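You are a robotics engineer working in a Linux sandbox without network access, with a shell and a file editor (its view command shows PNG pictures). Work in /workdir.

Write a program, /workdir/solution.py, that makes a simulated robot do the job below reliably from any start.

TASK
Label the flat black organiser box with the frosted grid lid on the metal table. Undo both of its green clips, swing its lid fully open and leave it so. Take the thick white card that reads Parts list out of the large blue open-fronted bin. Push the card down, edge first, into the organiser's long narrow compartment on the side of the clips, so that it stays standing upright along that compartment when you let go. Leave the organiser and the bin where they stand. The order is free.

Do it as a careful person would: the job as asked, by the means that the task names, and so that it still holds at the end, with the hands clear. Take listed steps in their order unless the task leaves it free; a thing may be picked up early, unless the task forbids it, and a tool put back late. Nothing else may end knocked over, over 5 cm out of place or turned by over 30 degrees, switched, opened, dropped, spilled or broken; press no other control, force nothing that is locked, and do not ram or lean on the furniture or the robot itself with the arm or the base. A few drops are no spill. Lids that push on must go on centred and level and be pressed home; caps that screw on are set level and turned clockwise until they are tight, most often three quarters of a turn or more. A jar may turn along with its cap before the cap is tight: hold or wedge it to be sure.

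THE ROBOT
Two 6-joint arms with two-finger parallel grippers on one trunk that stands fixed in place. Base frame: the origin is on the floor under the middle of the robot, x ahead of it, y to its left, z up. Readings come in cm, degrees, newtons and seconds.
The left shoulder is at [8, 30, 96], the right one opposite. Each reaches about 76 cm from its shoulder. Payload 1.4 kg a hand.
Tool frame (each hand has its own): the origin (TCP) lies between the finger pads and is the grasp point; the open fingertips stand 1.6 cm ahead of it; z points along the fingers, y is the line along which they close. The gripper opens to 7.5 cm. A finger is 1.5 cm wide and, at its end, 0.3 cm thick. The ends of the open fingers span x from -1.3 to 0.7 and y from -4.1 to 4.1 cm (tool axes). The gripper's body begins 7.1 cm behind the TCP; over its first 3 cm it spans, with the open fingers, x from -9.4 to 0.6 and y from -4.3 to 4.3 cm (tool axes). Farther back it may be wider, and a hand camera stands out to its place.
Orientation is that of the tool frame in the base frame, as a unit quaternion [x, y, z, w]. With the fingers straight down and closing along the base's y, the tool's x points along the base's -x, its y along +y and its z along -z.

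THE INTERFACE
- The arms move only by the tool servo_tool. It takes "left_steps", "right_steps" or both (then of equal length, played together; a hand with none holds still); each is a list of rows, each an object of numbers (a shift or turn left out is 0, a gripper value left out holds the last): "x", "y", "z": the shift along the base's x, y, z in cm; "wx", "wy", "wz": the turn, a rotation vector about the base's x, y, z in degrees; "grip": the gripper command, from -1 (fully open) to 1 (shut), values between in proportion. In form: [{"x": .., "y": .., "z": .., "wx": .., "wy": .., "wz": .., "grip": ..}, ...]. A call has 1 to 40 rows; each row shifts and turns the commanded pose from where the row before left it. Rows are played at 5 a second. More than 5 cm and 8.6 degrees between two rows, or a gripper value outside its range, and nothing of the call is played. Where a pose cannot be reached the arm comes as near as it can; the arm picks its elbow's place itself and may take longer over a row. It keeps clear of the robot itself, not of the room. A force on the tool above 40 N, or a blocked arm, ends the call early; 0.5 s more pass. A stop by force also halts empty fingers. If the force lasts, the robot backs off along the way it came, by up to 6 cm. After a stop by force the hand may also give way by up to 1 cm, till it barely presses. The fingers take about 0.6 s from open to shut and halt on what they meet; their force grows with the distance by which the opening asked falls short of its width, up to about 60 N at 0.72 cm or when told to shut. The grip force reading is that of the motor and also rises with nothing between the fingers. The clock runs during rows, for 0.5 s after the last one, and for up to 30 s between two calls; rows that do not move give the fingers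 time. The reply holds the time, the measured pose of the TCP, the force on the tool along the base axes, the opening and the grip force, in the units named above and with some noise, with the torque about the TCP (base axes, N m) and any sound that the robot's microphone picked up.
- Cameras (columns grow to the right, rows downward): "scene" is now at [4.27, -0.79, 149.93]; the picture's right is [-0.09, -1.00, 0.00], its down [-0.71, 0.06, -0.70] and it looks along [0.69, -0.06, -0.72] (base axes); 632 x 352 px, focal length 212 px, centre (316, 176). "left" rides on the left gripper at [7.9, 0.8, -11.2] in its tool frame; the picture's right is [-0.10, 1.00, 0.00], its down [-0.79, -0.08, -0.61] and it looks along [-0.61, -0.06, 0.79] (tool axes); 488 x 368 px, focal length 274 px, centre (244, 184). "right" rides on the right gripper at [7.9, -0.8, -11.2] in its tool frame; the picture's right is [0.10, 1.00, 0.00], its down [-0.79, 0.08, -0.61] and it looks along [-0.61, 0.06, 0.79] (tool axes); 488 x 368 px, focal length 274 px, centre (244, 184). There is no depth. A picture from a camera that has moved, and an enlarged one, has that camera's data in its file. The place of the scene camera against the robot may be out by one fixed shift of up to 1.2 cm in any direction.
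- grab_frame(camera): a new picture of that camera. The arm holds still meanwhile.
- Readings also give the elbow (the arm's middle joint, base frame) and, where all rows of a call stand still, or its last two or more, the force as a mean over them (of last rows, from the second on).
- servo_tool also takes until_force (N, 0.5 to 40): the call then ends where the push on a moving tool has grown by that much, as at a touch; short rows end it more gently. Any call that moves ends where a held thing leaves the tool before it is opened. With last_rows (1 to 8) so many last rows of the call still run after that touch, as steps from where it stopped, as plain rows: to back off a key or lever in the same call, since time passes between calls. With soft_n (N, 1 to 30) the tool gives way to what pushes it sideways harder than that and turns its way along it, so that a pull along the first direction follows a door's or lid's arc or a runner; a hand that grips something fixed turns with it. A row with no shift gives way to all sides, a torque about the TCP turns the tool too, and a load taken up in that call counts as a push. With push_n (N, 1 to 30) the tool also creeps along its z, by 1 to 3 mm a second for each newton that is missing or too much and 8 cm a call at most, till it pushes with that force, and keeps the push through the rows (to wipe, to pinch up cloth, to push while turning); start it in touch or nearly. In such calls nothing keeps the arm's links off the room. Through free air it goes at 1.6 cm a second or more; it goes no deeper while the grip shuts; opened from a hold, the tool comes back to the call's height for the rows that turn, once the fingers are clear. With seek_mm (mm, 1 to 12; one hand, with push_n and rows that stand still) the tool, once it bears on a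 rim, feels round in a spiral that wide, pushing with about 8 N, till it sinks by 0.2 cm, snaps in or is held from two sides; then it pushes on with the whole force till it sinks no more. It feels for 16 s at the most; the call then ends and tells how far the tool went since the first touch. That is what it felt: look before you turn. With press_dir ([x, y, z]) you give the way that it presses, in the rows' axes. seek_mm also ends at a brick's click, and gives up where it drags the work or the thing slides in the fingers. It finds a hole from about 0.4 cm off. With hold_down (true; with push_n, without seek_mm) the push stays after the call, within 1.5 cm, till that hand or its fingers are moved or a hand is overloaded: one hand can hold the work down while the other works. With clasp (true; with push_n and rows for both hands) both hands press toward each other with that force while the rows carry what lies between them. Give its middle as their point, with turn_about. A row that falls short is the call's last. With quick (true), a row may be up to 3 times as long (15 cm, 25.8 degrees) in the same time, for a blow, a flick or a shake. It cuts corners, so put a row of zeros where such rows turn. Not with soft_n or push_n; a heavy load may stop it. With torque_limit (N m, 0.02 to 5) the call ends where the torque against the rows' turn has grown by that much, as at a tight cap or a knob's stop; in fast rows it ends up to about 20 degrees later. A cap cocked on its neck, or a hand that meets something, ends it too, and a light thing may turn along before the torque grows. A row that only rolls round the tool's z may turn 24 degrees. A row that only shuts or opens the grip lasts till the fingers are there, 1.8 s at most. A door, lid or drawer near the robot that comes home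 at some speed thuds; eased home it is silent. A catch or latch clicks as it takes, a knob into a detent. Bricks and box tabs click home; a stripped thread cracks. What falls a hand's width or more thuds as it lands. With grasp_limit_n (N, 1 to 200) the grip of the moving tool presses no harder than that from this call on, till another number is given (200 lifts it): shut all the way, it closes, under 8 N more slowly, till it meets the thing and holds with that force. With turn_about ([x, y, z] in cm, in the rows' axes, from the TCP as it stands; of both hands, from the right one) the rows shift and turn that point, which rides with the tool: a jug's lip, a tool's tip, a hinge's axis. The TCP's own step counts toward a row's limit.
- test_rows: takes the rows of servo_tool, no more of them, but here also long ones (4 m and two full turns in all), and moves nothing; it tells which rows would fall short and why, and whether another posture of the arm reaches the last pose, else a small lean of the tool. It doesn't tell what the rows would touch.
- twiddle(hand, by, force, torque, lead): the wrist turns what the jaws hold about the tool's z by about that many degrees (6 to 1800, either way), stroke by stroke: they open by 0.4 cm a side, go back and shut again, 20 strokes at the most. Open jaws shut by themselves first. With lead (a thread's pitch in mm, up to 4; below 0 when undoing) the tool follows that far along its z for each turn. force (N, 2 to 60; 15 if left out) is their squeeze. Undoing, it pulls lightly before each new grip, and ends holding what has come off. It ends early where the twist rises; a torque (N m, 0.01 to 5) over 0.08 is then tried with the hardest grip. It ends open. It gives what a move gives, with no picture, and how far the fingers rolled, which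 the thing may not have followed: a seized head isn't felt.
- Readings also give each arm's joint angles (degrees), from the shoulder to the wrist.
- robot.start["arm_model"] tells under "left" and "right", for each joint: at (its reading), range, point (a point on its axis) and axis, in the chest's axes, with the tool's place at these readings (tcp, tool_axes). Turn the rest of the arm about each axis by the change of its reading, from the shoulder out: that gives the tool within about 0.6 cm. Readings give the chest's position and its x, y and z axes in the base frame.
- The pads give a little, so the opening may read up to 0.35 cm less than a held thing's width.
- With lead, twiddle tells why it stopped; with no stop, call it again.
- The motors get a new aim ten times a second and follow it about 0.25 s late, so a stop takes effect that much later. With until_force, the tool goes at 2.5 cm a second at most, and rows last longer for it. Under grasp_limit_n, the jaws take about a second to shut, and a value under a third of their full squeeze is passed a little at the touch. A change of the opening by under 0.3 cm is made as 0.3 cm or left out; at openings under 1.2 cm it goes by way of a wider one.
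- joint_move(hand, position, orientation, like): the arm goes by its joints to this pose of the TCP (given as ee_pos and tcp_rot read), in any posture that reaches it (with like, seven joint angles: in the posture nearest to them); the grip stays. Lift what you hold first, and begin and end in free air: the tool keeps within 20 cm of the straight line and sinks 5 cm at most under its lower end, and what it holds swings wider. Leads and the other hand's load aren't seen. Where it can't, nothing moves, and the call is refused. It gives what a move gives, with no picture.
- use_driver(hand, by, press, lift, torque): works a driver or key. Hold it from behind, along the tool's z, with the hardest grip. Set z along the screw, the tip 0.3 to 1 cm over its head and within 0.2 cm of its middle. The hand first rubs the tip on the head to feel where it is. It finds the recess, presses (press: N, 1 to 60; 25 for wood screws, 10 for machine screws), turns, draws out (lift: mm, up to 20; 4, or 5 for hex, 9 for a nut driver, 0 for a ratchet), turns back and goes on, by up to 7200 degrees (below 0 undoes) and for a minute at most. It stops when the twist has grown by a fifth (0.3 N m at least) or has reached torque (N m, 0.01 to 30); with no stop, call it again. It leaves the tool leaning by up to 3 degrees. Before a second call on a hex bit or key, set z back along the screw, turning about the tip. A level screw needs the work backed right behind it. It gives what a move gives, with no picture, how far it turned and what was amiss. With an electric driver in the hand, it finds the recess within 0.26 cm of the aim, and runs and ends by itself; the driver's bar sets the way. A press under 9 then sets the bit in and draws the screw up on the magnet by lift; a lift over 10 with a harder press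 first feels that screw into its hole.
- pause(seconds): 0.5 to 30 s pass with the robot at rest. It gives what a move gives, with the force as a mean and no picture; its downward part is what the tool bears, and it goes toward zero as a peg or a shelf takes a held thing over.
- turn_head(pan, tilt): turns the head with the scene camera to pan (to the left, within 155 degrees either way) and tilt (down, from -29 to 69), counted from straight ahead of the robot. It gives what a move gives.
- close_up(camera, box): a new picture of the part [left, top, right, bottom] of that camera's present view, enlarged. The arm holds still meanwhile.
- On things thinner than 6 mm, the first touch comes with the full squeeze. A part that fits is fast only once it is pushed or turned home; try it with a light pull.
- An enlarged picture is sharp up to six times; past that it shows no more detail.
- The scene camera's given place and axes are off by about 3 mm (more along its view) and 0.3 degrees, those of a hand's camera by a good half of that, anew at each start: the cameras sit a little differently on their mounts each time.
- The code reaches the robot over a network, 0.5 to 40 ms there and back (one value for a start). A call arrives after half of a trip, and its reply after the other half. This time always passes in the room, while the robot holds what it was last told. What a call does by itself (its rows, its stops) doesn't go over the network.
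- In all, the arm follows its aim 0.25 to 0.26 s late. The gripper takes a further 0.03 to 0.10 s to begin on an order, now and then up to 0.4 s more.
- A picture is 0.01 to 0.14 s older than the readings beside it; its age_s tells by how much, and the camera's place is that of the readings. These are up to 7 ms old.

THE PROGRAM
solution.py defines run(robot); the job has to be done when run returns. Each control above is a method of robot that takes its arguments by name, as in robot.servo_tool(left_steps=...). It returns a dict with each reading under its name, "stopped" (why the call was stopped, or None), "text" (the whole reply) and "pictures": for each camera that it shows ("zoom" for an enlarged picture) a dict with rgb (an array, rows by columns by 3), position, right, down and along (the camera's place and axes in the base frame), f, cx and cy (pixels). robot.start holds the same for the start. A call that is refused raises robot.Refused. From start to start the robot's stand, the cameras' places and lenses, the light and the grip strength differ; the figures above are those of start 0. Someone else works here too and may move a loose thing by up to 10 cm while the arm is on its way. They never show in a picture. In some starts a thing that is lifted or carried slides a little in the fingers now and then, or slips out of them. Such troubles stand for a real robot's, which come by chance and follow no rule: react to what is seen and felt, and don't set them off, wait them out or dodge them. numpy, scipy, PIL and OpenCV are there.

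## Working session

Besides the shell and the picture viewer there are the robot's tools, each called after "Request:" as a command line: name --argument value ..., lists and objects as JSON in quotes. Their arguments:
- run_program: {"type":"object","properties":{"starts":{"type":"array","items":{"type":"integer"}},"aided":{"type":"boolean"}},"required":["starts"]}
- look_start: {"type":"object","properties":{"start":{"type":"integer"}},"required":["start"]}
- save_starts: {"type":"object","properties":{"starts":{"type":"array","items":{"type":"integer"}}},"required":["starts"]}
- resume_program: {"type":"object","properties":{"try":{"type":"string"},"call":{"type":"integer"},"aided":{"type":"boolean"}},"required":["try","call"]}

Start 0 reads:
time: 0.0
left_ee_pos: [30.23, 30.03, 88.89]
left_tcp_rot: [0.0, 1.0, -0.004, -0.007]
left_force: [0.7, -0.2, 0.2]
left_ft_torque: [0.01, 0.0, 0.01]
left_finger_gap: 7.51
left_finger_force: 0.1
left_joint angles: [-0.3, 7.7, 0.0, 117.7, 55.5, 89.6, -0.3]
left_elbow: [11.5, 30.0, 122.19]
right_ee_pos: [39.71, -29.73, 88.44]
right_tcp_rot: [-0.004, 1.0, 0.004, 0.0]
right_force: [0.1, 1.1, 0.3]
right_ft_torque: [-0.02, 0.02, -0.01]
right_finger_gap: 7.51
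right_finger_force: 0.0
right_joint angles: [0.3, 26.8, 0.0, 93.3, 59.9, 89.6, -0.2]
right_elbow: [19.9, -29.89, 119.59]
chest position: [-0.0, -0.0, 95.99]
chest axes: [[1.0, 0.0, 0.0], [0.0, 1.0, 0.0], [0.0, 0.0, 1.0]]
head pan, tilt: [-5.1, 45.8]
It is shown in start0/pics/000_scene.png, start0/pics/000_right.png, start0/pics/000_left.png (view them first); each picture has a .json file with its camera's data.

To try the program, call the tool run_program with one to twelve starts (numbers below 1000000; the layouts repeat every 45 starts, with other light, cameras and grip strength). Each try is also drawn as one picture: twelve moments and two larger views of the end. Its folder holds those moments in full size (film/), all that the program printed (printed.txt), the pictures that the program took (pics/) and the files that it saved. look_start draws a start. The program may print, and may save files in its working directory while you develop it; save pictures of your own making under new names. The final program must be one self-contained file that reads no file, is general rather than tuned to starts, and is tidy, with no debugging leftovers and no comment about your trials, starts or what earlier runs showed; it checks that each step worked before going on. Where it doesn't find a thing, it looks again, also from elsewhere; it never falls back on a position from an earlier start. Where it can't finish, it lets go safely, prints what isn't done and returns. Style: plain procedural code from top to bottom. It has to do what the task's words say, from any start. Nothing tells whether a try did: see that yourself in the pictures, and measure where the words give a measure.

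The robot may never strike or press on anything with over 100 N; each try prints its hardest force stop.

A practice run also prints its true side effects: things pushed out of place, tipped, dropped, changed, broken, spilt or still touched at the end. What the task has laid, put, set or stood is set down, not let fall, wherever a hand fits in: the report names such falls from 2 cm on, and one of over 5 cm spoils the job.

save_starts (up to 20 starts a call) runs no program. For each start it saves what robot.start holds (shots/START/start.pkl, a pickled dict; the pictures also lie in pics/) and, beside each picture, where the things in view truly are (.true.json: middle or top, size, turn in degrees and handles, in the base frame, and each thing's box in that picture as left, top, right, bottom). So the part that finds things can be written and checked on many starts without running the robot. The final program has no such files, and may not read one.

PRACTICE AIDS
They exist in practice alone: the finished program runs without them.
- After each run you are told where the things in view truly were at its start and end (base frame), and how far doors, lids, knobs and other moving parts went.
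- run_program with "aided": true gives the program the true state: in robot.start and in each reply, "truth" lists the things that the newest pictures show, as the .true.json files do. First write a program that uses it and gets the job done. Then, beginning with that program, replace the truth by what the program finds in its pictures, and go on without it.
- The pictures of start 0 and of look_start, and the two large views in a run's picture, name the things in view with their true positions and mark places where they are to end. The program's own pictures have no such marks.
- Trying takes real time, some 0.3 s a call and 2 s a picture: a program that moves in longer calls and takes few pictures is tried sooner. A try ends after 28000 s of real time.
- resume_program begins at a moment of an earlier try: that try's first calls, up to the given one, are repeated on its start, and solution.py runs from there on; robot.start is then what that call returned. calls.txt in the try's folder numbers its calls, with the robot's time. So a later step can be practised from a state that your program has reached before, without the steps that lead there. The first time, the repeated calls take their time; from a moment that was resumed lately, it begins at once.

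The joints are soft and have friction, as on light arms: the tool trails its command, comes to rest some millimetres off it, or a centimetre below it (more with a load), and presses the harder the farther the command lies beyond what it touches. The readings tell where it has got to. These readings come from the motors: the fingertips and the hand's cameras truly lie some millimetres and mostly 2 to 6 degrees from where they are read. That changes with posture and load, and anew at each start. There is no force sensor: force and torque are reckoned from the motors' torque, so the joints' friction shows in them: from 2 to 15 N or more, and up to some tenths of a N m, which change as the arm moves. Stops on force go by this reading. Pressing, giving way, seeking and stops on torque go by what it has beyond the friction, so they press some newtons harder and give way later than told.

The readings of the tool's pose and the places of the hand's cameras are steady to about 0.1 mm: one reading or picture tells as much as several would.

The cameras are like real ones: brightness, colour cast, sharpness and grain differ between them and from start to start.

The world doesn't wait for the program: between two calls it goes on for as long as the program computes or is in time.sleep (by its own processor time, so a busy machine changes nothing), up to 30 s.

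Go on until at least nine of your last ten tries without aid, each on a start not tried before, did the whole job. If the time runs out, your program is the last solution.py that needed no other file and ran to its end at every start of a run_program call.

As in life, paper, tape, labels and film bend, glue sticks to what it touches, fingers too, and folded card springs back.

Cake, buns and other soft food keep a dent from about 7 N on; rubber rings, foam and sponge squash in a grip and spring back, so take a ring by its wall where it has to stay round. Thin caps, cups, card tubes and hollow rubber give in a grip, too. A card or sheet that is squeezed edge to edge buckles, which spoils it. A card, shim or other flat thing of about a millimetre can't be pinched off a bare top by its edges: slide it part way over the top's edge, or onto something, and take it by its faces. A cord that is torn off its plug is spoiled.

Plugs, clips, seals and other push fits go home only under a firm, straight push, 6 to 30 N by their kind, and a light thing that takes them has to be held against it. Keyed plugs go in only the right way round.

```bash
cd /workdir; ls -laR . | head -50; cat start0/pics/*.json; nproc; free -g; python3 -c "import cv2, scipy, numpy; print(cv2.__version__, scipy.__version__, numpy.__version__)"; pip list 2>/dev/null
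```

```text
.:
total 16
drwxr-xr-x  4 agent agent 4096 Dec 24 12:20 .
drwxr-xr-x 22 root  root  4096 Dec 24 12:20 ..
drwxr-xr-x  2 agent agent 4096 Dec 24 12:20 pics
drwxr-xr-x  3 agent agent 4096 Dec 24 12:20 start0

./pics:
total 8
drwxr-xr-x 2 agent agent 4096 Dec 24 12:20 .
drwxr-xr-x 4 agent agent 4096 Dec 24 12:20 ..

./start0:
total 12
drwxr-xr-x 3 agent agent 4096 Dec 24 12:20 .
drwxr-xr-x 4 agent agent 4096 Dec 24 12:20 ..
drwxr-xr-x 2 agent agent 4096 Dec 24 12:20 pics

./start0/pics:
total 852
drwxr-xr-x 2 agent agent   4096 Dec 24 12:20 .
drwxr-xr-x 3 agent agent   4096 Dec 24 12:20 ..
-rw-r--r-- 1 agent agent    198 Jan  1  1970 000_left.json
-rw-r--r-- 1 agent agent 249057 Jan  1  1970 000_left.png
-rw-r--r-- 1 agent agent    196 Jan  1  1970 000_right.json
-rw-r--r-- 1 agent agent 216947 Jan  1  1970 000_right.png
-rw-r--r-- 1 agent agent    196 Jan  1  1970 000_scene.json
-rw-r--r-- 1 agent agent 382113 Jan  1  1970 000_scene.png
{"position": [22.38, 30.79, 100.21], "right": [0.0974, 0.9952, -0.0077], "down": [0.7962, -0.0733, 0.6006], "along": [0.5972, -0.0646, -0.7996], "f": 274.1, "cx": 244.0, "cy": 184.0, "age_s": 0.039}{"position": [31.72, -30.64, 99.59], "right": [-0.1061, 0.9943, 0.0078], "down": [0.7864, 0.0791, 0.6127], "along": [0.6086, 0.0711, -0.7903], "f": 274.1, "cx": 244.0, "cy": 184.0, "age_s": 0.031}{"position": [4.27, -0.79, 149.93], "right": [-0.0887, -0.9961, 0.0], "down": [-0.7144, 0.0636, -0.6968], "along": [0.6941, -0.0618, -0.7172], "f": 212.4, "cx": 316.0, "cy": 176.0, "age_s": 0.036}2
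               total        used        free      shared  buff/cache   available
Mem:               3           0           3           0           0           3
Swap:              0           0           0
4.12.0 1.16.1 2.3.5
```

View /workdir/start0/pics/000_scene.png

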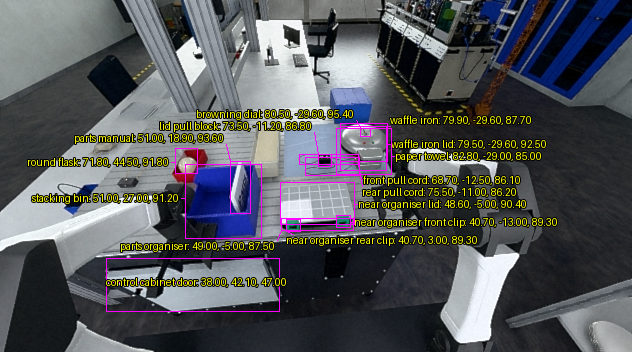

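View /workdir/start0/pics/000_right.png

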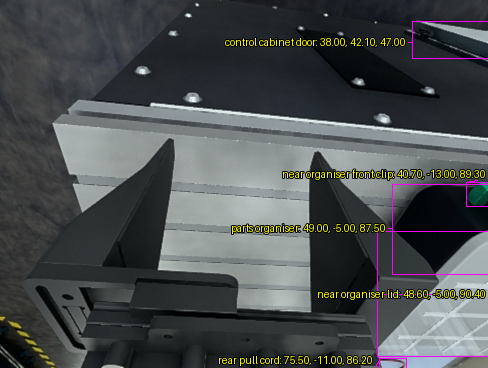

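View /workdir/start0/pics/000_left.png

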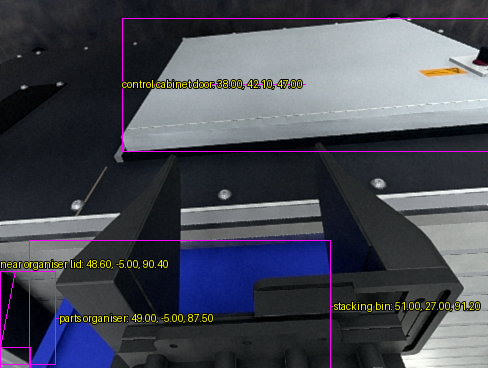

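Request:
save_starts --starts '[0,1,2,3,4,5,6,7,8,9,10,11,12,13,14,15,16,17,18,19]'

```text
shots/0: start.pkl, pics/000_scene.true.json, pics/000_right.true.json, pics/000_left.true.json
shots/1: start.pkl, pics/000_scene.true.json, pics/000_right.true.json, pics/000_left.true.json
shots/2: start.pkl, pics/000_scene.true.json, pics/000_right.true.json, pics/000_left.true.json
shots/3: start.pkl, pics/000_scene.true.json, pics/000_right.true.json, pics/000_left.true.json
shots/4: start.pkl, pics/000_scene.true.json, pics/000_right.true.json, pics/000_left.true.json
shots/5: start.pkl, pics/000_scene.true.json, pics/000_right.true.json, pics/000_left.true.json
shots/6: start.pkl, pics/000_scene.true.json, pics/000_right.true.json, pics/000_left.true.json
shots/7: start.pkl, pics/000_scene.true.json, pics/000_right.true.json, pics/000_left.true.json
shots/8: start.pkl, pics/000_scene.true.json, pics/000_right.true.json, pics/000_left.true.json
shots/9: start.pkl, pics/000_scene.true.json, pics/000_right.true.json, pics/000_left.true.json
shots/10: start.pkl, pics/000_scene.true.json, pics/000_right.true.json, pics/000_left.true.json
shots/11: start.pkl, pics/000_scene.true.json, pics/000_right.true.json, pics/000_left.true.json
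shots/12: start.pkl, pics/000_scene.true.json, pics/000_right.true.json, pics/000_left.true.json
shots/13: start.pkl, pics/000_scene.true.json, pics/000_right.true.json, pics/000_left.true.json
shots/14: start.pkl, pics/000_scene.true.json, pics/000_right.true.json, pics/000_left.true.json
shots/15: start.pkl, pics/000_scene.true.json, pics/000_right.true.json, pics/000_left.true.json
shots/16: start.pkl, pics/000_scene.true.json, pics/000_right.true.json, pics/000_left.true.json
shots/17: start.pkl, pics/000_scene.true.json, pics/000_right.true.json, pics/000_left.true.json
shots/18: start.pkl, pics/000_scene.true.json, pics/000_right.true.json, pics/000_left.true.json
shots/19: start.pkl, pics/000_scene.true.json, pics/000_right.true.json, pics/000_left.true.json
```

Request:
look_start --start 1

```text
time: 0.0
left_ee_pos: [30.61, 30.27, 88.59]
left_tcp_rot: [0.0, 1.0, 0.004, 0.002]
left_force: [-0.8, 0.9, 0.0]
left_ft_torque: [-0.01, -0.02, 0.03]
left_finger_gap: 7.51
left_finger_force: 0.1
left_joint angles: [-0.3, 7.8, 0.0, 118.1, 53.9, 90.5, -0.3]
left_elbow: [11.6, 29.99, 122.19]
right_ee_pos: [39.82, -30.08, 88.54]
right_tcp_rot: [0.0, 1.0, 0.004, 0.003]
right_force: [-0.4, -0.4, 0.6]
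right_ft_torque: [0.01, 0.0, -0.01]
right_finger_gap: 7.51
right_finger_force: 0.1
right_joint angles: [-0.3, 26.7, 0.0, 93.2, 59.8, 89.6, -0.3]
right_elbow: [19.81, -30.11, 119.6]
chest position: [0.02, 0.0, 96.0]
chest axes: [[1.0, 0.0, 0.0], [0.0, 1.0, 0.0], [0.0, 0.0, 1.0]]
head pan, tilt: [-18.9, 56.1]
pictures: runs/002_start1/pics/000_scene.png, runs/002_start1/pics/000_right.png, runs/002_start1/pics/000_left.png
```

```bash
cd /workdir; cat shots/0/pics/000_scene.true.json; echo; ls shots/0 shots/0/pics; python3 -c "
import pickle
d=pickle.load(open('shots/0/start.pkl','rb'))
for k,v in d.items():
    if k!='pictures': print(k, repr(v))
print({k:{a:(b if a!='rgb' else b.shape) for a,b in v.items()} for k,v in d['pictures'].items()})
"
```

```text
{"time_s": 0.0, "things": [{"name": "near organiser front clip", "centre": [40.7, -13.0, 89.3], "handles": [[40.7, -13.0, 91.1]], "moves": "turns", "axis": [0.0, -1.0, 0.0], "pivot": [41.4, -13.0, 87.2], "now": 0.0, "shut_open": [0.0, 75.0], "box": [336, 215, 350, 227]}, {"name": "near organiser rear clip", "centre": [40.7, 3.0, 89.3], "handles": [[40.7, 3.0, 91.1]], "moves": "turns", "axis": [0.0, -1.0, 0.0], "pivot": [41.4, 3.0, 87.2], "now": 0.0, "shut_open": [0.0, 75.0], "box": [286, 219, 300, 231]}, {"name": "near organiser lid", "centre": [48.6, -5.0, 90.4], "handles": [[41.2, -5.0, 90.5]], "moves": "turns", "axis": [0.0, 1.0, 0.0], "pivot": [56.4, -5.0, 90.3], "now": -0.0, "shut_open": [0.0, 105.0], "box": [280, 182, 354, 224]}, {"name": "parts manual", "centre": [51.0, 18.9, 93.6], "size": [1.2, 15.0, 16.5], "yaw": -90.0, "tilt": 0, "foot_top_z": [85.4, 101.9], "box": [230, 161, 250, 213]}, {"name": "stacking bin", "centre": [51.0, 27.0, 91.2], "size": [23.1, 21.0, 12.5], "yaw": -90.0, "tilt": 0, "foot_top_z":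 [85.0, 97.5], "box": [185, 164, 261, 238]}, {"name": "parts organiser", "centre": [49.0, -5.0, 87.5], "size": [14.8, 24.0, 5.0], "yaw": 0.0, "tilt": 0, "foot_top_z": [85.0, 90.0], "box": [281, 218, 353, 230]}, {"name": "front pull cord", "centre": [68.7, -12.5, 86.1], "corners": [[67.7, -24.5, 92.5], [69.8, -2.7, 85.2], [67.9, -2.7, 85.2], [67.7, -24.5, 92.5]], "top_z": 92.5, "box": [305, 157, 359, 175]}, {"name": "lid pull block", "centre": [73.5, -11.2, 86.8], "size": [5.0, 3.8, 3.4], "yaw": -90.0, "tilt": 0, "foot_top_z": [85.1, 88.5], "box": [318, 154, 331, 166]}, {"name": "waffle iron lid", "centre": [79.5, -29.6, 92.5], "handles": [[67.3, -29.6, 92.5]], "moves": "turns", "axis": [0.0, 1.0, 0.0], "pivot": [92.1, -29.6, 90.6], "now": -0.0, "shut_open": [0.0, 100.0], "box": [340, 123, 387, 161]}, {"name": "waffle iron", "centre": [79.9, -29.6, 87.7], "size": [20.8, 26.2, 5.2], "yaw": -90.0, "tilt": 0, "foot_top_z": [85.0, 90.3], "box": [340, 126, 386, 170]}, {"name": "rear pull cord", "centre": [75.5, -11.0, 86.2], "corners": [[79.0, -1.8, 85.2], [75.5, -0.5, 85.2], [69.4, -24.2, 92.5], [69.4, -24.2, 92.5]], "top_z": 92.5, "box": [299, 154, 358, 164]}, {"name": "browning dial", "centre": [80.5, -29.6, 95.4], "handles": [[80.5, -29.6, 95.8]], "moves": "turns", "axis": [0.0, 0.0, -1.0], "pivot": [80.5, -29.6, 95.0], "now": 0.0, "shut_open": [0.0, 240.0], "box": [360, 128, 370, 136]}, {"name": "paper towel", "centre": [82.8, -29.0, 85.0], "corners": [[99.8, -40.0, 85.0], [99.8, -18.0, 85.0], [65.8, -18.0, 85.0], [65.8, -40.0, 85.0]], "top_z": 85.0, "own_corners": [[65.8, -18.0, 85.0], [65.8, -40.0, 85.0], [99.8, -40.0, 85.0], [99.8, -18.0, 85.0]], "lies_open": 1.0, "box": [336, 128, 391, 174]}, {"name": "round flask", "centre": [71.8, 44.5, 91.8], "size": [6.6, 6.6, 12.8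], "yaw": -90.0, "tilt": 0, "foot_top_z": [85.4, 98.2], "box": [175, 148, 197, 173]}, {"name": "control cabinet door", "centre": [38.0, 42.1, 47.0], "handles": [[35.4, 64.0, 59.5]], "moves": "turns", "axis": [0.0, 0.0, 1.0], "pivot": [38.0, 14.8, 0.0], "now": 0.0, "shut_open": [0.0, 115.0], "box": [106, 258, 279, 311]}]}
shots/0:
pics
start.pkl

shots/0/pics:
000_left.json
000_left.png
000_left.true.json
000_right.json
000_right.png
000_right.true.json
000_scene.json
000_scene.png
000_scene.true.json
stopped None
text 'time: 0.0\nleft_ee_pos: [30.23, 30.03, 88.89]\nleft_tcp_rot: [0.0, 1.0, -0.004, -0.007]\nleft_force: [0.7, -0.2, 0.2]\nleft_ft_torque: [0.01, 0.0, 0.01]\nleft_finger_gap: 7.51\nleft_finger_force: 0.1\nleft_joint angles: [-0.3, 7.7, 0.0, 117.7, 55.5, 89.6, -0.3]\nleft_elbow: [11.5, 30.0, 122.19]\nright_ee_pos: [39.71, -29.73, 88.44]\nright_tcp_rot: [-0.004, 1.0, 0.004, 0.0]\nright_force: [0.1, 1.1, 0.3]\nright_ft_torque: [-0.02, 0.02, -0.01]\nright_finger_gap: 7.51\nright_finger_force: 0.0\nright_joint angles: [0.3, 26.8, 0.0, 93.3, 59.9, 89.6, -0.2]\nright_elbow: [19.9, -29.89, 119.59]\nchest position: [-0.0, -0.0, 95.99]\nchest axes: [[1.0, 0.0, 0.0], [0.0, 1.0, 0.0], [0.0, 0.0, 1.0]]\nhead pan, tilt: [-5.1, 45.8]'
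time 0.0
left_ee_pos [30.23, 30.03, 88.89]
left_tcp_rot [0.0, 1.0, -0.004, -0.007]
left_force [0.7, -0.2, 0.2]
left_ft_torque [0.01, 0.0, 0.01]
left_finger_gap 7.51
left_finger_force 0.1
left_joint angles [-0.3, 7.7, 0.0, 117.7, 55.5, 89.6, -0.3]
left_elbow [11.5, 30.0, 122.19]
right_ee_pos [39.71, -29.73, 88.44]
right_tcp_rot [-0.004, 1.0, 0.004, 0.0]
right_force [0.1, 1.1, 0.3]
right_ft_torque [-0.02, 0.02, -0.01]
right_finger_gap 7.51
right_finger_force 0.0
right_joint angles [0.3, 26.8, 0.0, 93.3, 59.9, 89.6, -0.2]
right_elbow [19.9, -29.89, 119.59]
chest position [-0.0, -0.0, 95.99]
chest axes [[1.0, 0.0, 0.0], [0.0, 1.0, 0.0], [0.0, 0.0, 1.0]]
head pan, tilt [-5.1, 45.8]
arm_model {'left': {'at': [-0.28, 7.73, 0.0, 117.67, 55.45, 89.62, -0.25], 'range': [[-148.0, 173.0], [-88.0, 118.0], [0.0, 0.0], [2.0, 175.0], [-88.0, 88.0], [2.0, 178.0], [-118.0, 118.0]], 'point': [[6.0, 30.0, -4.09], [8.0, 30.01, 0.0], [8.0, 30.01, 0.0], [11.55, 30.02, 26.16], [35.0, 30.14, 16.86], [38.84, 30.16, 9.4], [34.83, 30.12, 5.93]], 'axis': [[0.0, 0.0, -1.0], [-0.0049, 1.0, 0.0], [0.0, 0.0, 0.0], [-0.0049, 1.0, 0.0], [-0.0049, 1.0, 0.0], [0.9999, 0.0049, -0.0148], [0.0148, 0.0067, 0.9999]], 'slides': [False, False, False, False, False, False, False], 'tcp': [30.24, 30.03, -7.1], 'tool_axes': [[-0.9999, -0.0005, 0.0148], [-0.0006, 1.0, -0.0067], [-0.0148, -0.0067, -0.9999]]}, 'right': {'at': [0.29, 26.79, 0.0, 93.34, 59.85, 89.58, -0.23], 'range': [[-148.0, 173.0], [-88.0, 118.0], [0.0, 0.0], [2.0, 175.0], [-88.0, 88.0], [2.0, 178.0], [-118.0, 118.0]], 'point': [[6.0, -30.0, -4.09], [8.0, -29.99, 0.0], [8.0, -29.99, 0.0], [19.9, -29.93, 23.57], [44.1, -29.8, 16.46], [48.05, -29.78, 9.06], [44.1, -29.78, 5.53]], 'axis': [[0.0, 0.0, 1.0], [-0.0051, 1.0, 0.0], [0.0, 0.0, 0.0], [-0.0051, 1.0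, 0.0], [-0.0051, 1.0, 0.0], [-1.0, -0.0051, -0.0004], [0.0003, 0.0073, -1.0]], 'slides': [False, False, False, False, False, False, False], 'tcp': [39.71, -29.72, -7.57], 'tool_axes': [[-1.0, -0.0092, -0.0004], [-0.0092, 0.9999, 0.0073], [0.0003, 0.0073, -1.0]]}}
{'scene': {'position': array([  4.27,  -0.79, 149.93]), 'right': array([-0.0887, -0.9961,  0.    ]), 'down': array([-0.7144,  0.0636, -0.6968]), 'along': array([ 0.6941, -0.0618, -0.7172]), 'f': 212.4, 'cx': 316.0, 'cy': 176.0, 'age_s': 0.036, 'rgb': (352, 632, 3)}, 'right': {'position': array([ 31.72, -30.64,  99.59]), 'right': array([-0.1061,  0.9943,  0.0078]), 'down': array([0.7864, 0.0791, 0.6127]), 'along': array([ 0.6086,  0.0711, -0.7903]), 'f': 274.1, 'cx': 244.0, 'cy': 184.0, 'age_s': 0.031, 'rgb': (368, 488, 3)}, 'left': {'position': array([ 22.38,  30.79, 100.21]), 'right': array([ 0.0974,  0.9952, -0.0077]), 'down': array([ 0.7962, -0.0733,  0.6006]), 'along': array([ 0.5972, -0.0646, -0.7996]), 'f': 274.1, 'cx': 244.0, 'cy': 184.0, 'age_s': 0.039, 'rgb': (368, 488, 3)}}
```

Request:
save_starts --starts '[20,21,22,23,24,25,26,27,28,29,30,31,32,33,34,35,36,37,38,39]'

```text
shots/20: start.pkl, pics/000_scene.true.json, pics/000_right.true.json, pics/000_left.true.json
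shots/21: start.pkl, pics/000_scene.true.json, pics/000_right.true.json, pics/000_left.true.json
shots/22: start.pkl, pics/000_scene.true.json, pics/000_right.true.json, pics/000_left.true.json
shots/23: start.pkl, pics/000_scene.true.json, pics/000_right.true.json, pics/000_left.true.json
shots/24: start.pkl, pics/000_scene.true.json, pics/000_right.true.json, pics/000_left.true.json
shots/25: start.pkl, pics/000_scene.true.json, pics/000_right.true.json, pics/000_left.true.json
shots/26: start.pkl, pics/000_scene.true.json, pics/000_right.true.json, pics/000_left.true.json
shots/27: start.pkl, pics/000_scene.true.json, pics/000_right.true.json, pics/000_left.true.json
shots/28: start.pkl, pics/000_scene.true.json, pics/000_right.true.json, pics/000_left.true.json
shots/29: start.pkl, pics/000_scene.true.json, pics/000_right.true.json, pics/000_left.true.json
shots/30: start.pkl, pics/000_scene.true.json, pics/000_right.true.json, pics/000_left.true.json
shots/31: start.pkl, pics/000_scene.true.json, pics/000_right.true.json, pics/000_left.true.json
shots/32: start.pkl, pics/000_scene.true.json, pics/000_right.true.json, pics/000_left.true.json
shots/33: start.pkl, pics/000_scene.true.json, pics/000_right.true.json, pics/000_left.true.json
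shots/34: start.pkl, pics/000_scene.true.json, pics/000_right.true.json, pics/000_left.true.json
shots/35: start.pkl, pics/000_scene.true.json, pics/000_right.true.json, pics/000_left.true.json
shots/36: start.pkl, pics/000_scene.true.json, pics/000_right.true.json, pics/000_left.true.json
shots/37: start.pkl, pics/000_scene.true.json, pics/000_right.true.json, pics/000_left.true.json
shots/38: start.pkl, pics/000_scene.true.json, pics/000_right.true.json, pics/000_left.true.json
shots/39: start.pkl, pics/000_scene.true.json, pics/000_right.true.json, pics/000_left.true.json
```

Request:
save_starts --starts '[40,41,42,43,44]'

```text
shots/40: start.pkl, pics/000_scene.true.json, pics/000_right.true.json, pics/000_left.true.json
shots/41: start.pkl, pics/000_scene.true.json, pics/000_right.true.json, pics/000_left.true.json
shots/42: start.pkl, pics/000_scene.true.json, pics/000_right.true.json, pics/000_left.true.json
shots/43: start.pkl, pics/000_scene.true.json, pics/000_right.true.json, pics/000_left.true.json
shots/44: start.pkl, pics/000_scene.true.json, pics/000_right.true.json, pics/000_left.true.json
```

```bash
cd /workdir; python3 -c "
import json,pickle,glob
for s in range(45):
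    T={}
    for c in ['scene','left','right']:
        for t in json.load(open(f'shots/{s}/pics/000_{c}.true.json'))['things']: T[t['name']]=t
    d=pickle.load(open(f'shots/{s}/start.pkl','rb'))
    o=T.get('parts organiser'); m=T.get('parts manual'); b=T.get('stacking bin')
    f=lambda t: None if t is None else (t['centre'],t['size'],t['yaw'],t['tilt'])
    print(s,'org',f(o),'card',f(m),'bin',f(b), d['head pan, tilt'])
"
python3 -c "
import json,pickle,glob
for s in range(45):
    T={}
    for c in ['scene','left','right']:
        for t in json.load(open(f'/workdir/shots/{s}/pics/000_{c}.true.json'))['things']: T[t['name']]=t
    d=pickle.load(open(f'/workdir/shots/{s}/start.pkl','rb'))
    print(s,d['left_ee_pos'],d['right_ee_pos'],d['chest position'],[ (k,v['centre']) for k,v in T.items() if k in ('waffle iron','round flask','lid pull block')], len(T))
"
```

```text
0 org ([49.0, -5.0, 87.5], [14.8, 24.0, 5.0], 0.0, 0) card ([51.0, 18.9, 93.6], [1.2, 15.0, 16.5], -90.0, 0) bin ([51.0, 27.0, 91.2], [23.1, 21.0, 12.5], -90.0, 0) [-5.1, 45.8]
1 org ([54.0, -15.0, 87.5], [14.8, 24.0, 5.0], 0.0, 0) card ([56.0, 8.9, 93.6], [1.2, 15.0, 16.5], -90.0, 0) bin ([56.0, 17.0, 91.2], [23.1, 21.0, 12.5], -90.0, 0) [-18.9, 56.1]
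2 org ([54.0, -10.0, 87.5], [14.8, 24.0, 5.0], 0.0, 0) card ([56.0, 13.9, 93.6], [1.2, 15.0, 16.5], -90.0, 0) bin ([56.0, 22.0, 91.2], [23.1, 21.0, 12.5], -90.0, 0) [-5.9, 49.5]
3 org ([59.0, -10.0, 87.5], [14.8, 24.0, 5.0], 0.0, 0) card ([61.0, 13.9, 93.6], [1.2, 15.0, 16.5], -90.0, 0) bin ([61.0, 22.0, 91.2], [23.1, 21.0, 12.5], -90.0, 0) [-19.8, 49.8]
4 org ([49.0, -10.0, 87.5], [14.8, 24.0, 5.0], 0.0, 0) card ([51.0, 13.9, 93.6], [1.2, 15.0, 16.5], -90.0, 0) bin ([51.0, 22.0, 91.2], [23.1, 21.0, 12.5], -90.0, 0) [15.6, 62.2]
5 org ([49.0, -5.0, 87.5], [14.8, 24.0, 5.0], 0.0, 0) card ([51.0, 18.9, 93.6], [1.2, 15.0, 16.5], -90.0, 0) bin ([51.0, 27.0, 91.2], [23.1, 21.0, 12.5], -90.0, 0) [-2.9, 46.1]
6 org ([54.0, -15.0, 87.5], [14.8, 24.0, 5.0], 0.0, 0) card ([56.0, 8.9, 93.6], [1.2, 15.0, 16.5], -90.0, 0) bin ([56.0, 17.0, 91.2], [23.1, 21.0, 12.5], -90.0, 0) [-16.1, 43.5]
7 org ([54.0, -10.0, 87.5], [14.8, 24.0, 5.0], 0.0, 0) card ([56.0, 13.9, 93.6], [1.2, 15.0, 16.5], -90.0, 0) bin ([56.0, 22.0, 91.2], [23.1, 21.0, 12.5], -90.0, 0) [10.9, 47.5]
8 org ([59.0, -10.0, 87.5], [14.8, 24.0, 5.0], 0.0, 0) card ([61.0, 13.9, 93.6], [1.2, 15.0, 16.5], -90.0, 0) bin ([61.0, 22.0, 91.2], [23.1, 21.0, 12.5], -90.0, 0) [-15.3, 45.9]
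9 org ([49.0, -10.0, 87.5], [14.8, 24.0, 5.0], 0.0, 0) card ([51.0, 13.9, 93.6], [1.2, 15.0, 16.5], -90.0, 0) bin ([51.0, 22.0, 91.2], [23.1, 21.0, 12.5], -90.0, 0) [1.7, 45.1]
10 org ([49.0, -5.0, 87.5], [14.8, 24.0, 5.0], 0.0, 0) card ([51.0, 18.9, 93.6], [1.2, 15.0, 16.5], -90.0, 0) bin ([51.0, 27.0, 91.2], [23.1, 21.0, 12.5], -90.0, 0) [-5.4, 49.2]
11 org ([54.0, -15.0, 87.5], [14.8, 24.0, 5.0], 0.0, 0) card ([56.0, 8.9, 93.6], [1.2, 15.0, 16.5], -90.0, 0) bin ([56.0, 17.0, 91.2], [23.1, 21.0, 12.5], -90.0, 0) [-19.0, 38.2]
12 org ([54.0, -10.0, 87.5], [14.8, 24.0, 5.0], 0.0, 0) card ([56.0, 13.9, 93.6], [1.2, 15.0, 16.5], -90.0, 0) bin ([56.0, 22.0, 91.2], [23.1, 21.0, 12.5], -90.0, 0) [-23.3, 56.7]
13 org ([59.0, -10.0, 87.5], [14.8, 24.0, 5.0], 0.0, 0) card ([61.0, 13.9, 93.6], [1.2, 15.0, 16.5], -90.0, 0) bin ([61.0, 22.0, 91.2], [23.1, 21.0, 12.5], -90.0, 0) [-14.1, 44.3]
14 org ([49.0, -10.0, 87.5], [14.8, 24.0, 5.0], 0.0, 0) card ([51.0, 13.9, 93.6], [1.2, 15.0, 16.5], -90.0, 0) bin ([51.1, 22.0, 91.2], [23.1, 21.0, 12.5], -90.0, 0) [4.2, 44.8]
15 org ([49.0, -5.0, 87.5], [14.8, 24.0, 5.0], 0.0, 0) card ([51.1, 18.9, 93.6], [1.2, 15.0, 16.5], -90.0, 0) bin ([51.2, 27.0, 91.2], [23.1, 21.0, 12.5], -90.0, 0) [8.1, 56.1]
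16 org ([54.0, -15.0, 87.5], [14.8, 24.0, 5.0], 0.0, 0) card ([56.0, 8.9, 93.6], [1.2, 15.0, 16.5], -90.0, 0) bin ([56.0, 17.0, 91.2], [23.1, 21.0, 12.5], -90.0, 0) [-7.8, 54.6]
17 org ([54.0, -10.0, 87.5], [14.8, 24.0, 5.0], 0.0, 0) card ([56.0, 13.9, 93.6], [1.2, 15.0, 16.5], -90.0, 0) bin ([56.0, 22.0, 91.2], [23.1, 21.0, 12.5], -90.0, 0) [0.2, 45.0]
18 org ([59.0, -10.0, 87.5], [14.8, 24.0, 5.0], 0.0, 0) card ([61.0, 13.9, 93.6], [1.2, 15.0, 16.5], -90.0, 0) bin ([61.0, 22.0, 91.2], [23.1, 21.0, 12.5], -90.0, 0) [-7.5, 52.1]
19 org ([49.0, -10.0, 87.5], [14.8, 24.0, 5.0], 0.0, 0) card ([51.0, 13.9, 93.6], [1.2, 15.0, 16.5], -90.0, 0) bin ([51.0, 22.0, 91.2], [23.1, 21.0, 12.5], -90.0, 0) [12.4, 50.4]
20 org ([49.0, -5.0, 87.5], [14.8, 24.0, 5.0], 0.0, 0) card ([51.0, 18.9, 93.6], [1.2, 15.0, 16.5], -90.0, 0) bin ([51.0, 27.0, 91.2], [23.1, 21.0, 12.5], -90.0, 0) [14.0, 47.9]
21 org ([54.0, -15.0, 87.5], [14.8, 24.0, 5.0], 0.0, 0) card ([56.0, 8.9, 93.6], [1.2, 15.0, 16.5], -90.0, 0) bin ([56.0, 17.0, 91.2], [23.1, 21.0, 12.5], -90.0, 0) [-4.8, 48.1]
22 org ([54.0, -10.0, 87.5], [14.8, 24.0, 5.0], 0.0, 0) card ([56.0, 13.9, 93.6], [1.2, 15.0, 16.5], -90.0, 0) bin ([56.0, 22.0, 91.2], [23.1, 21.0, 12.5], -90.0, 0) [-17.0, 48.2]
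23 org ([59.0, -10.0, 87.5], [14.8, 24.0, 5.0], 0.0, 0) card ([61.0, 13.9, 93.6], [1.2, 15.0, 16.5], -90.0, 0) bin ([61.0, 22.0, 91.2], [23.1, 21.0, 12.5], -90.0, 0) [14.1, 39.4]
24 org ([49.0, -10.0, 87.5], [14.8, 24.0, 5.0], 0.0, 0) card ([51.0, 13.9, 93.6], [1.2, 15.0, 16.5], -90.0, 0) bin ([51.0, 22.0, 91.2], [23.1, 21.0, 12.5], -90.0, 0) [9.5, 54.8]
25 org ([49.0, -5.0, 87.5], [14.8, 24.0, 5.0], 0.0, 0) card ([51.0, 18.9, 93.6], [1.2, 15.0, 16.5], -90.0, 0) bin ([51.0, 27.0, 91.2], [23.1, 21.0, 12.5], -90.0, 0) [-7.7, 43.3]
26 org ([54.0, -15.0, 87.5], [14.8, 24.0, 5.0], 0.0, 0) card ([56.0, 8.9, 93.6], [1.2, 15.0, 16.5], -90.0, 0) bin ([56.0, 17.0, 91.2], [23.1, 21.0, 12.5], -90.0, 0) [-5.9, 45.8]
27 org ([54.0, -10.0, 87.5], [14.8, 24.0, 5.0], 0.0, 0) card ([56.0, 13.9, 93.6], [1.2, 15.0, 16.5], -90.0, 0) bin ([56.0, 22.0, 91.2], [23.1, 21.0, 12.5], -90.0, 0) [-20.7, 47.2]
28 org ([59.0, -10.0, 87.5], [14.8, 24.0, 5.0], 0.0, 0) card ([61.0, 13.9, 93.6], [1.2, 15.0, 16.5], -90.0, 0) bin ([61.0, 22.0, 91.2], [23.1, 21.0, 12.5], -90.0, 0) [-6.5, 39.5]
29 org ([49.0, -10.0, 87.5], [14.8, 24.0, 5.0], 0.0, 0) card ([51.0, 13.9, 93.6], [1.2, 15.0, 16.5], -90.0, 0) bin ([51.0, 22.0, 91.2], [23.1, 21.0, 12.5], -90.0, 0) [-6.8, 53.8]
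30 org ([49.0, -5.0, 87.5], [14.8, 24.0, 5.0], 0.0, 0) card ([51.1, 18.9, 93.6], [1.2, 15.0, 16.5], -90.0, 0) bin ([51.2, 27.0, 91.2], [23.1, 21.0, 12.5], -90.0, 0) [6.7, 45.6]
31 org ([54.0, -15.0, 87.5], [14.8, 24.0, 5.0], 0.0, 0) card ([56.0, 8.9, 93.6], [1.2, 15.0, 16.5], -90.0, 0) bin ([56.0, 17.0, 91.2], [23.1, 21.0, 12.5], -90.0, 0) [3.8, 53.9]
32 org ([54.0, -10.0, 87.5], [14.8, 24.0, 5.0], 0.0, 0) card ([56.0, 13.9, 93.6], [1.2, 15.0, 16.5], -90.0, 0) bin ([56.0, 22.0, 91.2], [23.1, 21.0, 12.5], -90.0, 0) [-2.2, 45.4]
33 org ([59.0, -10.0, 87.5], [14.8, 24.0, 5.0], 0.0, 0) card ([61.0, 13.9, 93.6], [1.2, 15.0, 16.5], -90.0, 0) bin ([61.0, 22.0, 91.2], [23.1, 21.0, 12.5], -90.0, 0) [9.4, 42.3]
34 org ([49.0, -10.0, 87.5], [14.8, 24.0, 5.0], 0.0, 0) card ([51.0, 13.9, 93.6], [1.2, 15.0, 16.5], -90.0, 0) bin ([51.0, 22.0, 91.2], [23.1, 21.0, 12.5], -90.0, 0) [-15.7, 52.4]
35 org ([54.0, -15.0, 87.5], [14.8, 24.0, 5.0], 0.0, 0) card ([56.0, 8.9, 93.6], [1.2, 15.0, 16.5], -90.0, 0) bin ([56.0, 17.0, 91.2], [23.1, 21.0, 12.5], -90.0, 0) [-8.0, 53.1]
36 org ([54.0, -10.0, 87.5], [14.8, 24.0, 5.0], 0.0, 0) card ([56.0, 13.9, 93.6], [1.2, 15.0, 16.5], -90.0, 0) bin ([56.0, 22.0, 91.2], [23.1, 21.0, 12.5], -90.0, 0) [-8.2, 49.6]
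37 org ([59.0, -10.0, 87.5], [14.8, 24.0, 5.0], 0.0, 0) card ([61.0, 13.9, 93.6], [1.2, 15.0, 16.5], -90.0, 0) bin ([61.0, 22.0, 91.2], [23.1, 21.0, 12.5], -90.0, 0) [15.7, 51.5]
38 org ([49.0, -10.0, 87.5], [14.8, 24.0, 5.0], 0.0, 0) card ([51.0, 13.9, 93.6], [1.2, 15.0, 16.5], -90.0, 0) bin ([51.0, 22.0, 91.2], [23.1, 21.0, 12.5], -90.0, 0) [-6.9, 48.1]
39 org ([59.0, -10.0, 87.5], [14.8, 24.0, 5.0], 0.0, 0) card ([61.0, 13.9, 93.6], [1.2, 15.0, 16.5], -90.0, 0) bin ([61.0, 22.0, 91.2], [23.1, 21.0, 12.5], -90.0, 0) [-3.3, 53.1]
40 org ([49.0, -10.0, 87.5], [14.8, 24.0, 5.0], 0.0, 0) card ([51.0, 13.9, 93.6], [1.2, 15.0, 16.5], -90.0, 0) bin ([51.0, 22.0, 91.2], [23.1, 21.0, 12.5], -90.0, 0) [-11.9, 47.7]
41 org ([59.0, -10.0, 87.5], [14.8, 24.0, 5.0], 0.0, 0) card ([61.0, 13.9, 93.6], [1.2, 15.0, 16.5], -90.0, 0) bin ([61.0, 22.0, 91.2], [23.1, 21.0, 12.5], -90.0, 0) [-16.2, 47.0]
42 org ([49.0, -10.0, 87.5], [14.8, 24.0, 5.0], 0.0, 0) card ([51.0, 13.9, 93.6], [1.2, 15.0, 16.5], -90.0, 0) bin ([51.0, 22.0, 91.2], [23.1, 21.0, 12.5], -90.0, 0) [-8.9, 49.3]
43 org ([59.0, -10.0, 87.5], [14.8, 24.0, 5.0], 0.0, 0) card ([61.2, 13.9, 93.6], [1.2, 15.0, 16.5], -91.0, 0) bin ([61.3, 22.0, 91.2], [23.1, 21.0, 12.5], -91.0, 0) [-12.9, 46.7]
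44 org ([49.0, -10.0, 87.5], [14.8, 24.0, 5.0], 0.0, 0) card ([51.0, 13.9, 93.6], [1.2, 15.0, 16.5], -90.0, 0) bin ([51.0, 22.0, 91.2], [23.1, 21.0, 12.5], -90.0, 0) [5.4, 55.5]
0 [30.23, 30.03, 88.89] [39.71, -29.73, 88.44] [-0.0, -0.0, 95.99] [('lid pull block', [73.5, -11.2, 86.8]), ('waffle iron', [79.9, -29.6, 87.7]), ('round flask', [71.8, 44.5, 91.8])] 15
1 [30.61, 30.27, 88.59] [39.82, -30.08, 88.54] [0.02, 0.0, 96.0] [('lid pull block', [78.5, -21.2, 86.8])] 11
2 [30.75, 29.76, 88.57] [39.76, -29.96, 88.48] [0.01, 0.0, 96.0] [('lid pull block', [78.5, -16.2, 86.8])] 12
3 [39.71, 29.87, 88.57] [39.85, -30.26, 88.45] [-0.0, -0.02, 96.0] [('round flask', [81.8, 39.5, 91.8])] 11
4 [30.68, 29.83, 88.43] [39.4, -30.09, 88.42] [-0.0, 0.02, 96.01] [('lid pull block', [73.5, -16.2, 86.8]), ('waffle iron', [79.9, -34.6, 87.7]), ('round flask', [71.8, 39.5, 91.8])] 16
5 [30.4, 30.02, 88.5] [39.78, -30.07, 88.49] [0.0, 0.01, 96.01] [('lid pull block', [73.5, -11.2, 86.8]), ('waffle iron', [79.9, -29.6, 87.7]), ('round flask', [71.8, 44.5, 91.8])] 15
6 [30.87, 30.07, 88.58] [39.45, -30.3, 88.48] [-0.0, 0.01, 95.99] [('lid pull block', [78.5, -21.2, 86.8])] 11
7 [30.81, 30.01, 88.48] [39.74, -29.74, 88.44] [0.01, 0.02, 95.99] [('lid pull block', [78.5, -16.2, 86.8])] 12
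8 [39.82, 30.08, 88.54] [39.4, -30.16, 88.44] [0.02, 0.01, 96.0] [('round flask', [81.8, 39.5, 91.8])] 11
9 [30.67, 30.03, 88.56] [39.93, -30.07, 88.52] [0.0, -0.01, 96.02] [('lid pull block', [73.5, -16.2, 86.8]), ('waffle iron', [79.9, -34.6, 87.7]), ('round flask', [71.8, 39.5, 91.8])] 16
10 [30.19, 29.95, 88.79] [39.78, -30.08, 88.48] [-0.0, -0.02, 96.01] [('lid pull block', [73.5, -11.2, 86.8]), ('waffle iron', [79.9, -29.6, 87.7]), ('round flask', [71.8, 44.5, 91.8])] 15
11 [30.65, 30.01, 88.58] [39.82, -30.32, 88.46] [0.01, 0.01, 96.0] [('lid pull block', [78.5, -21.2, 86.8])] 11
12 [30.64, 30.0, 88.5] [39.42, -30.04, 88.48] [0.01, -0.02, 95.99] [('lid pull block', [78.5, -16.2, 86.8])] 12
13 [39.73, 30.28, 88.65] [39.8, -30.08, 88.55] [-0.02, -0.0, 95.99] [('round flask', [81.8, 39.5, 91.8])] 11
14 [30.76, 29.91, 88.45] [39.96, -30.1, 88.41] [-0.01, 0.01, 96.02] [('lid pull block', [73.5, -16.2, 86.8]), ('waffle iron', [79.9, -34.6, 87.7]), ('round flask', [71.8, 39.5, 91.8])] 16
15 [30.79, 30.29, 88.52] [39.81, -30.29, 88.43] [0.01, 0.01, 96.01] [('lid pull block', [73.5, -11.2, 86.8]), ('waffle iron', [79.9, -29.6, 87.7]), ('round flask', [71.8, 44.5, 91.8])] 15
16 [30.77, 30.28, 88.47] [39.77, -29.77, 88.44] [-0.01, -0.01, 95.98] [('lid pull block', [78.5, -21.2, 86.8])] 11
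17 [30.29, 30.02, 89.08] [39.41, -29.99, 88.55] [-0.01, 0.01, 96.0] [('lid pull block', [78.5, -16.2, 86.8])] 12
18 [39.56, 29.9, 88.86] [39.74, -30.29, 88.45] [0.0, -0.0, 96.0] [('round flask', [81.8, 39.5, 91.8])] 11
19 [30.68, 30.19, 88.49] [39.9, -30.14, 88.44] [-0.01, 0.01, 96.0] [('lid pull block', [73.5, -16.2, 86.8]), ('waffle iron', [79.9, -34.6, 87.7]), ('round flask', [71.8, 39.5, 91.8])] 16
20 [30.36, 30.22, 88.87] [39.79, -30.21, 88.44] [-0.01, 0.01, 95.99] [('lid pull block', [73.5, -11.2, 86.8]), ('waffle iron', [79.9, -29.6, 87.7]), ('round flask', [71.8, 44.5, 91.8])] 15
21 [30.64, 30.02, 88.61] [39.77, -30.07, 88.55] [0.01, 0.01, 95.99] [('lid pull block', [78.5, -21.2, 86.8])] 11
22 [30.58, 30.2, 88.39] [39.39, -29.74, 88.41] [0.0, 0.0, 95.99] [('lid pull block', [78.5, -16.2, 86.8])] 12
23 [39.83, 30.0, 88.66] [39.71, -30.0, 88.55] [-0.01, 0.02, 95.99] [('round flask', [81.8, 39.5, 91.8])] 11
24 [30.53, 29.79, 88.54] [39.72, -29.95, 88.54] [-0.0, -0.0, 96.01] [('lid pull block', [73.5, -16.2, 86.8]), ('waffle iron', [79.9, -34.6, 87.7]), ('round flask', [71.8, 39.5, 91.8])] 16
25 [30.36, 30.0, 88.71] [39.74, -30.08, 88.45] [0.01, -0.01, 95.99] [('lid pull block', [73.5, -11.2, 86.8]), ('waffle iron', [79.9, -29.6, 87.7]), ('round flask', [71.8, 44.5, 91.8])] 15
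26 [30.49, 29.91, 88.53] [39.71, -29.9, 88.53] [-0.0, 0.01, 96.01] [('lid pull block', [78.5, -21.2, 86.8])] 11
27 [30.7, 29.96, 88.44] [39.71, -29.78, 88.43] [0.01, -0.01, 96.01] [('lid pull block', [78.5, -16.2, 86.8])] 12
28 [39.73, 30.01, 88.64] [39.85, -29.97, 88.57] [-0.01, 0.01, 96.0] [('round flask', [81.8, 39.5, 91.8])] 10
29 [30.7, 30.22, 88.48] [39.8, -30.07, 88.43] [-0.0, -0.0, 96.0] [('lid pull block', [73.5, -16.2, 86.8]), ('waffle iron', [79.9, -34.6, 87.7]), ('round flask', [71.8, 39.5, 91.8])] 16
30 [30.7, 29.8, 88.61] [39.85, -30.03, 88.53] [-0.01, 0.01, 96.0] [('lid pull block', [73.5, -11.2, 86.8]), ('waffle iron', [79.9, -29.6, 87.7]), ('round flask', [71.8, 44.5, 91.8])] 15
31 [30.43, 30.0, 88.55] [39.82, -29.75, 88.55] [-0.0, -0.01, 95.99] [('lid pull block', [78.5, -21.2, 86.8])] 11
32 [30.61, 30.08, 88.44] [39.82, -29.75, 88.43] [-0.01, 0.01, 96.03] [('lid pull block', [78.5, -16.2, 86.8])] 12
33 [39.76, 30.05, 88.52] [39.79, -29.75, 88.44] [0.01, -0.01, 95.99] [('round flask', [81.8, 39.5, 91.8])] 10
34 [30.67, 30.25, 88.43] [39.42, -29.76, 88.39] [0.01, 0.01, 96.0] [('lid pull block', [73.5, -16.2, 86.8]), ('waffle iron', [79.9, -34.6, 87.7]), ('round flask', [71.8, 39.5, 91.8])] 16
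35 [30.63, 30.22, 88.55] [39.72, -29.68, 88.52] [0.01, 0.0, 96.0] [('lid pull block', [78.5, -21.2, 86.8])] 11
36 [30.54, 29.95, 88.58] [39.77, -30.03, 88.47] [-0.0, 0.01, 95.99] [('lid pull block', [78.5, -16.2, 86.8])] 12
37 [39.65, 30.22, 88.82] [39.9, -30.28, 88.48] [-0.01, -0.01, 96.0] [('round flask', [81.8, 39.5, 91.8])] 11
38 [30.61, 30.08, 88.46] [39.67, -30.17, 88.43] [-0.01, 0.02, 96.0] [('lid pull block', [73.5, -16.2, 86.8]), ('waffle iron', [79.9, -34.6, 87.7]), ('round flask', [71.8, 39.5, 91.8])] 16
39 [39.77, 30.01, 88.54] [39.68, -30.28, 88.48] [0.01, 0.01, 96.01] [('round flask', [81.8, 39.5, 91.8])] 10
40 [30.64, 30.24, 88.46] [39.87, -29.7, 88.37] [-0.01, 0.01, 96.01] [('lid pull block', [73.5, -16.2, 86.8]), ('waffle iron', [79.9, -34.6, 87.7]), ('round flask', [71.8, 39.5, 91.8])] 16
41 [39.57, 29.78, 88.82] [39.74, -30.08, 88.46] [-0.03, -0.01, 95.99] [('round flask', [81.8, 39.5, 91.8])] 11
42 [30.56, 30.06, 88.43] [39.67, -30.09, 88.42] [-0.01, -0.0, 95.99] [('lid pull block', [73.5, -16.2, 86.8]), ('waffle iron', [79.9, -34.6, 87.7]), ('round flask', [71.8, 39.5, 91.8])] 16
43 [39.74, 30.17, 88.55] [39.85, -30.05, 88.44] [-0.0, 0.0, 96.0] [('round flask', [81.8, 39.5, 91.8])] 11
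44 [30.29, 29.89, 89.14] [39.78, -30.13, 88.45] [-0.0, -0.01, 95.99] [('lid pull block', [73.5, -16.2, 86.8]), ('waffle iron', [79.9, -34.6, 87.7]), ('round flask', [71.8, 39.5, 91.8])] 16
```

```bash
cd /workdir; mkdir -p tmp; python3 -c "
from PIL import Image
for k in range(3):
    W=Image.new('RGB',(632*3,352*3))
    for i in range(9):
        W.paste(Image.open(f'shots/{k*9+i}/pics/000_scene.png'),(632*(i%3),352*(i//3)))
    W.save(f'tmp/m{k}.png')
"
```

```text
(no output)
```

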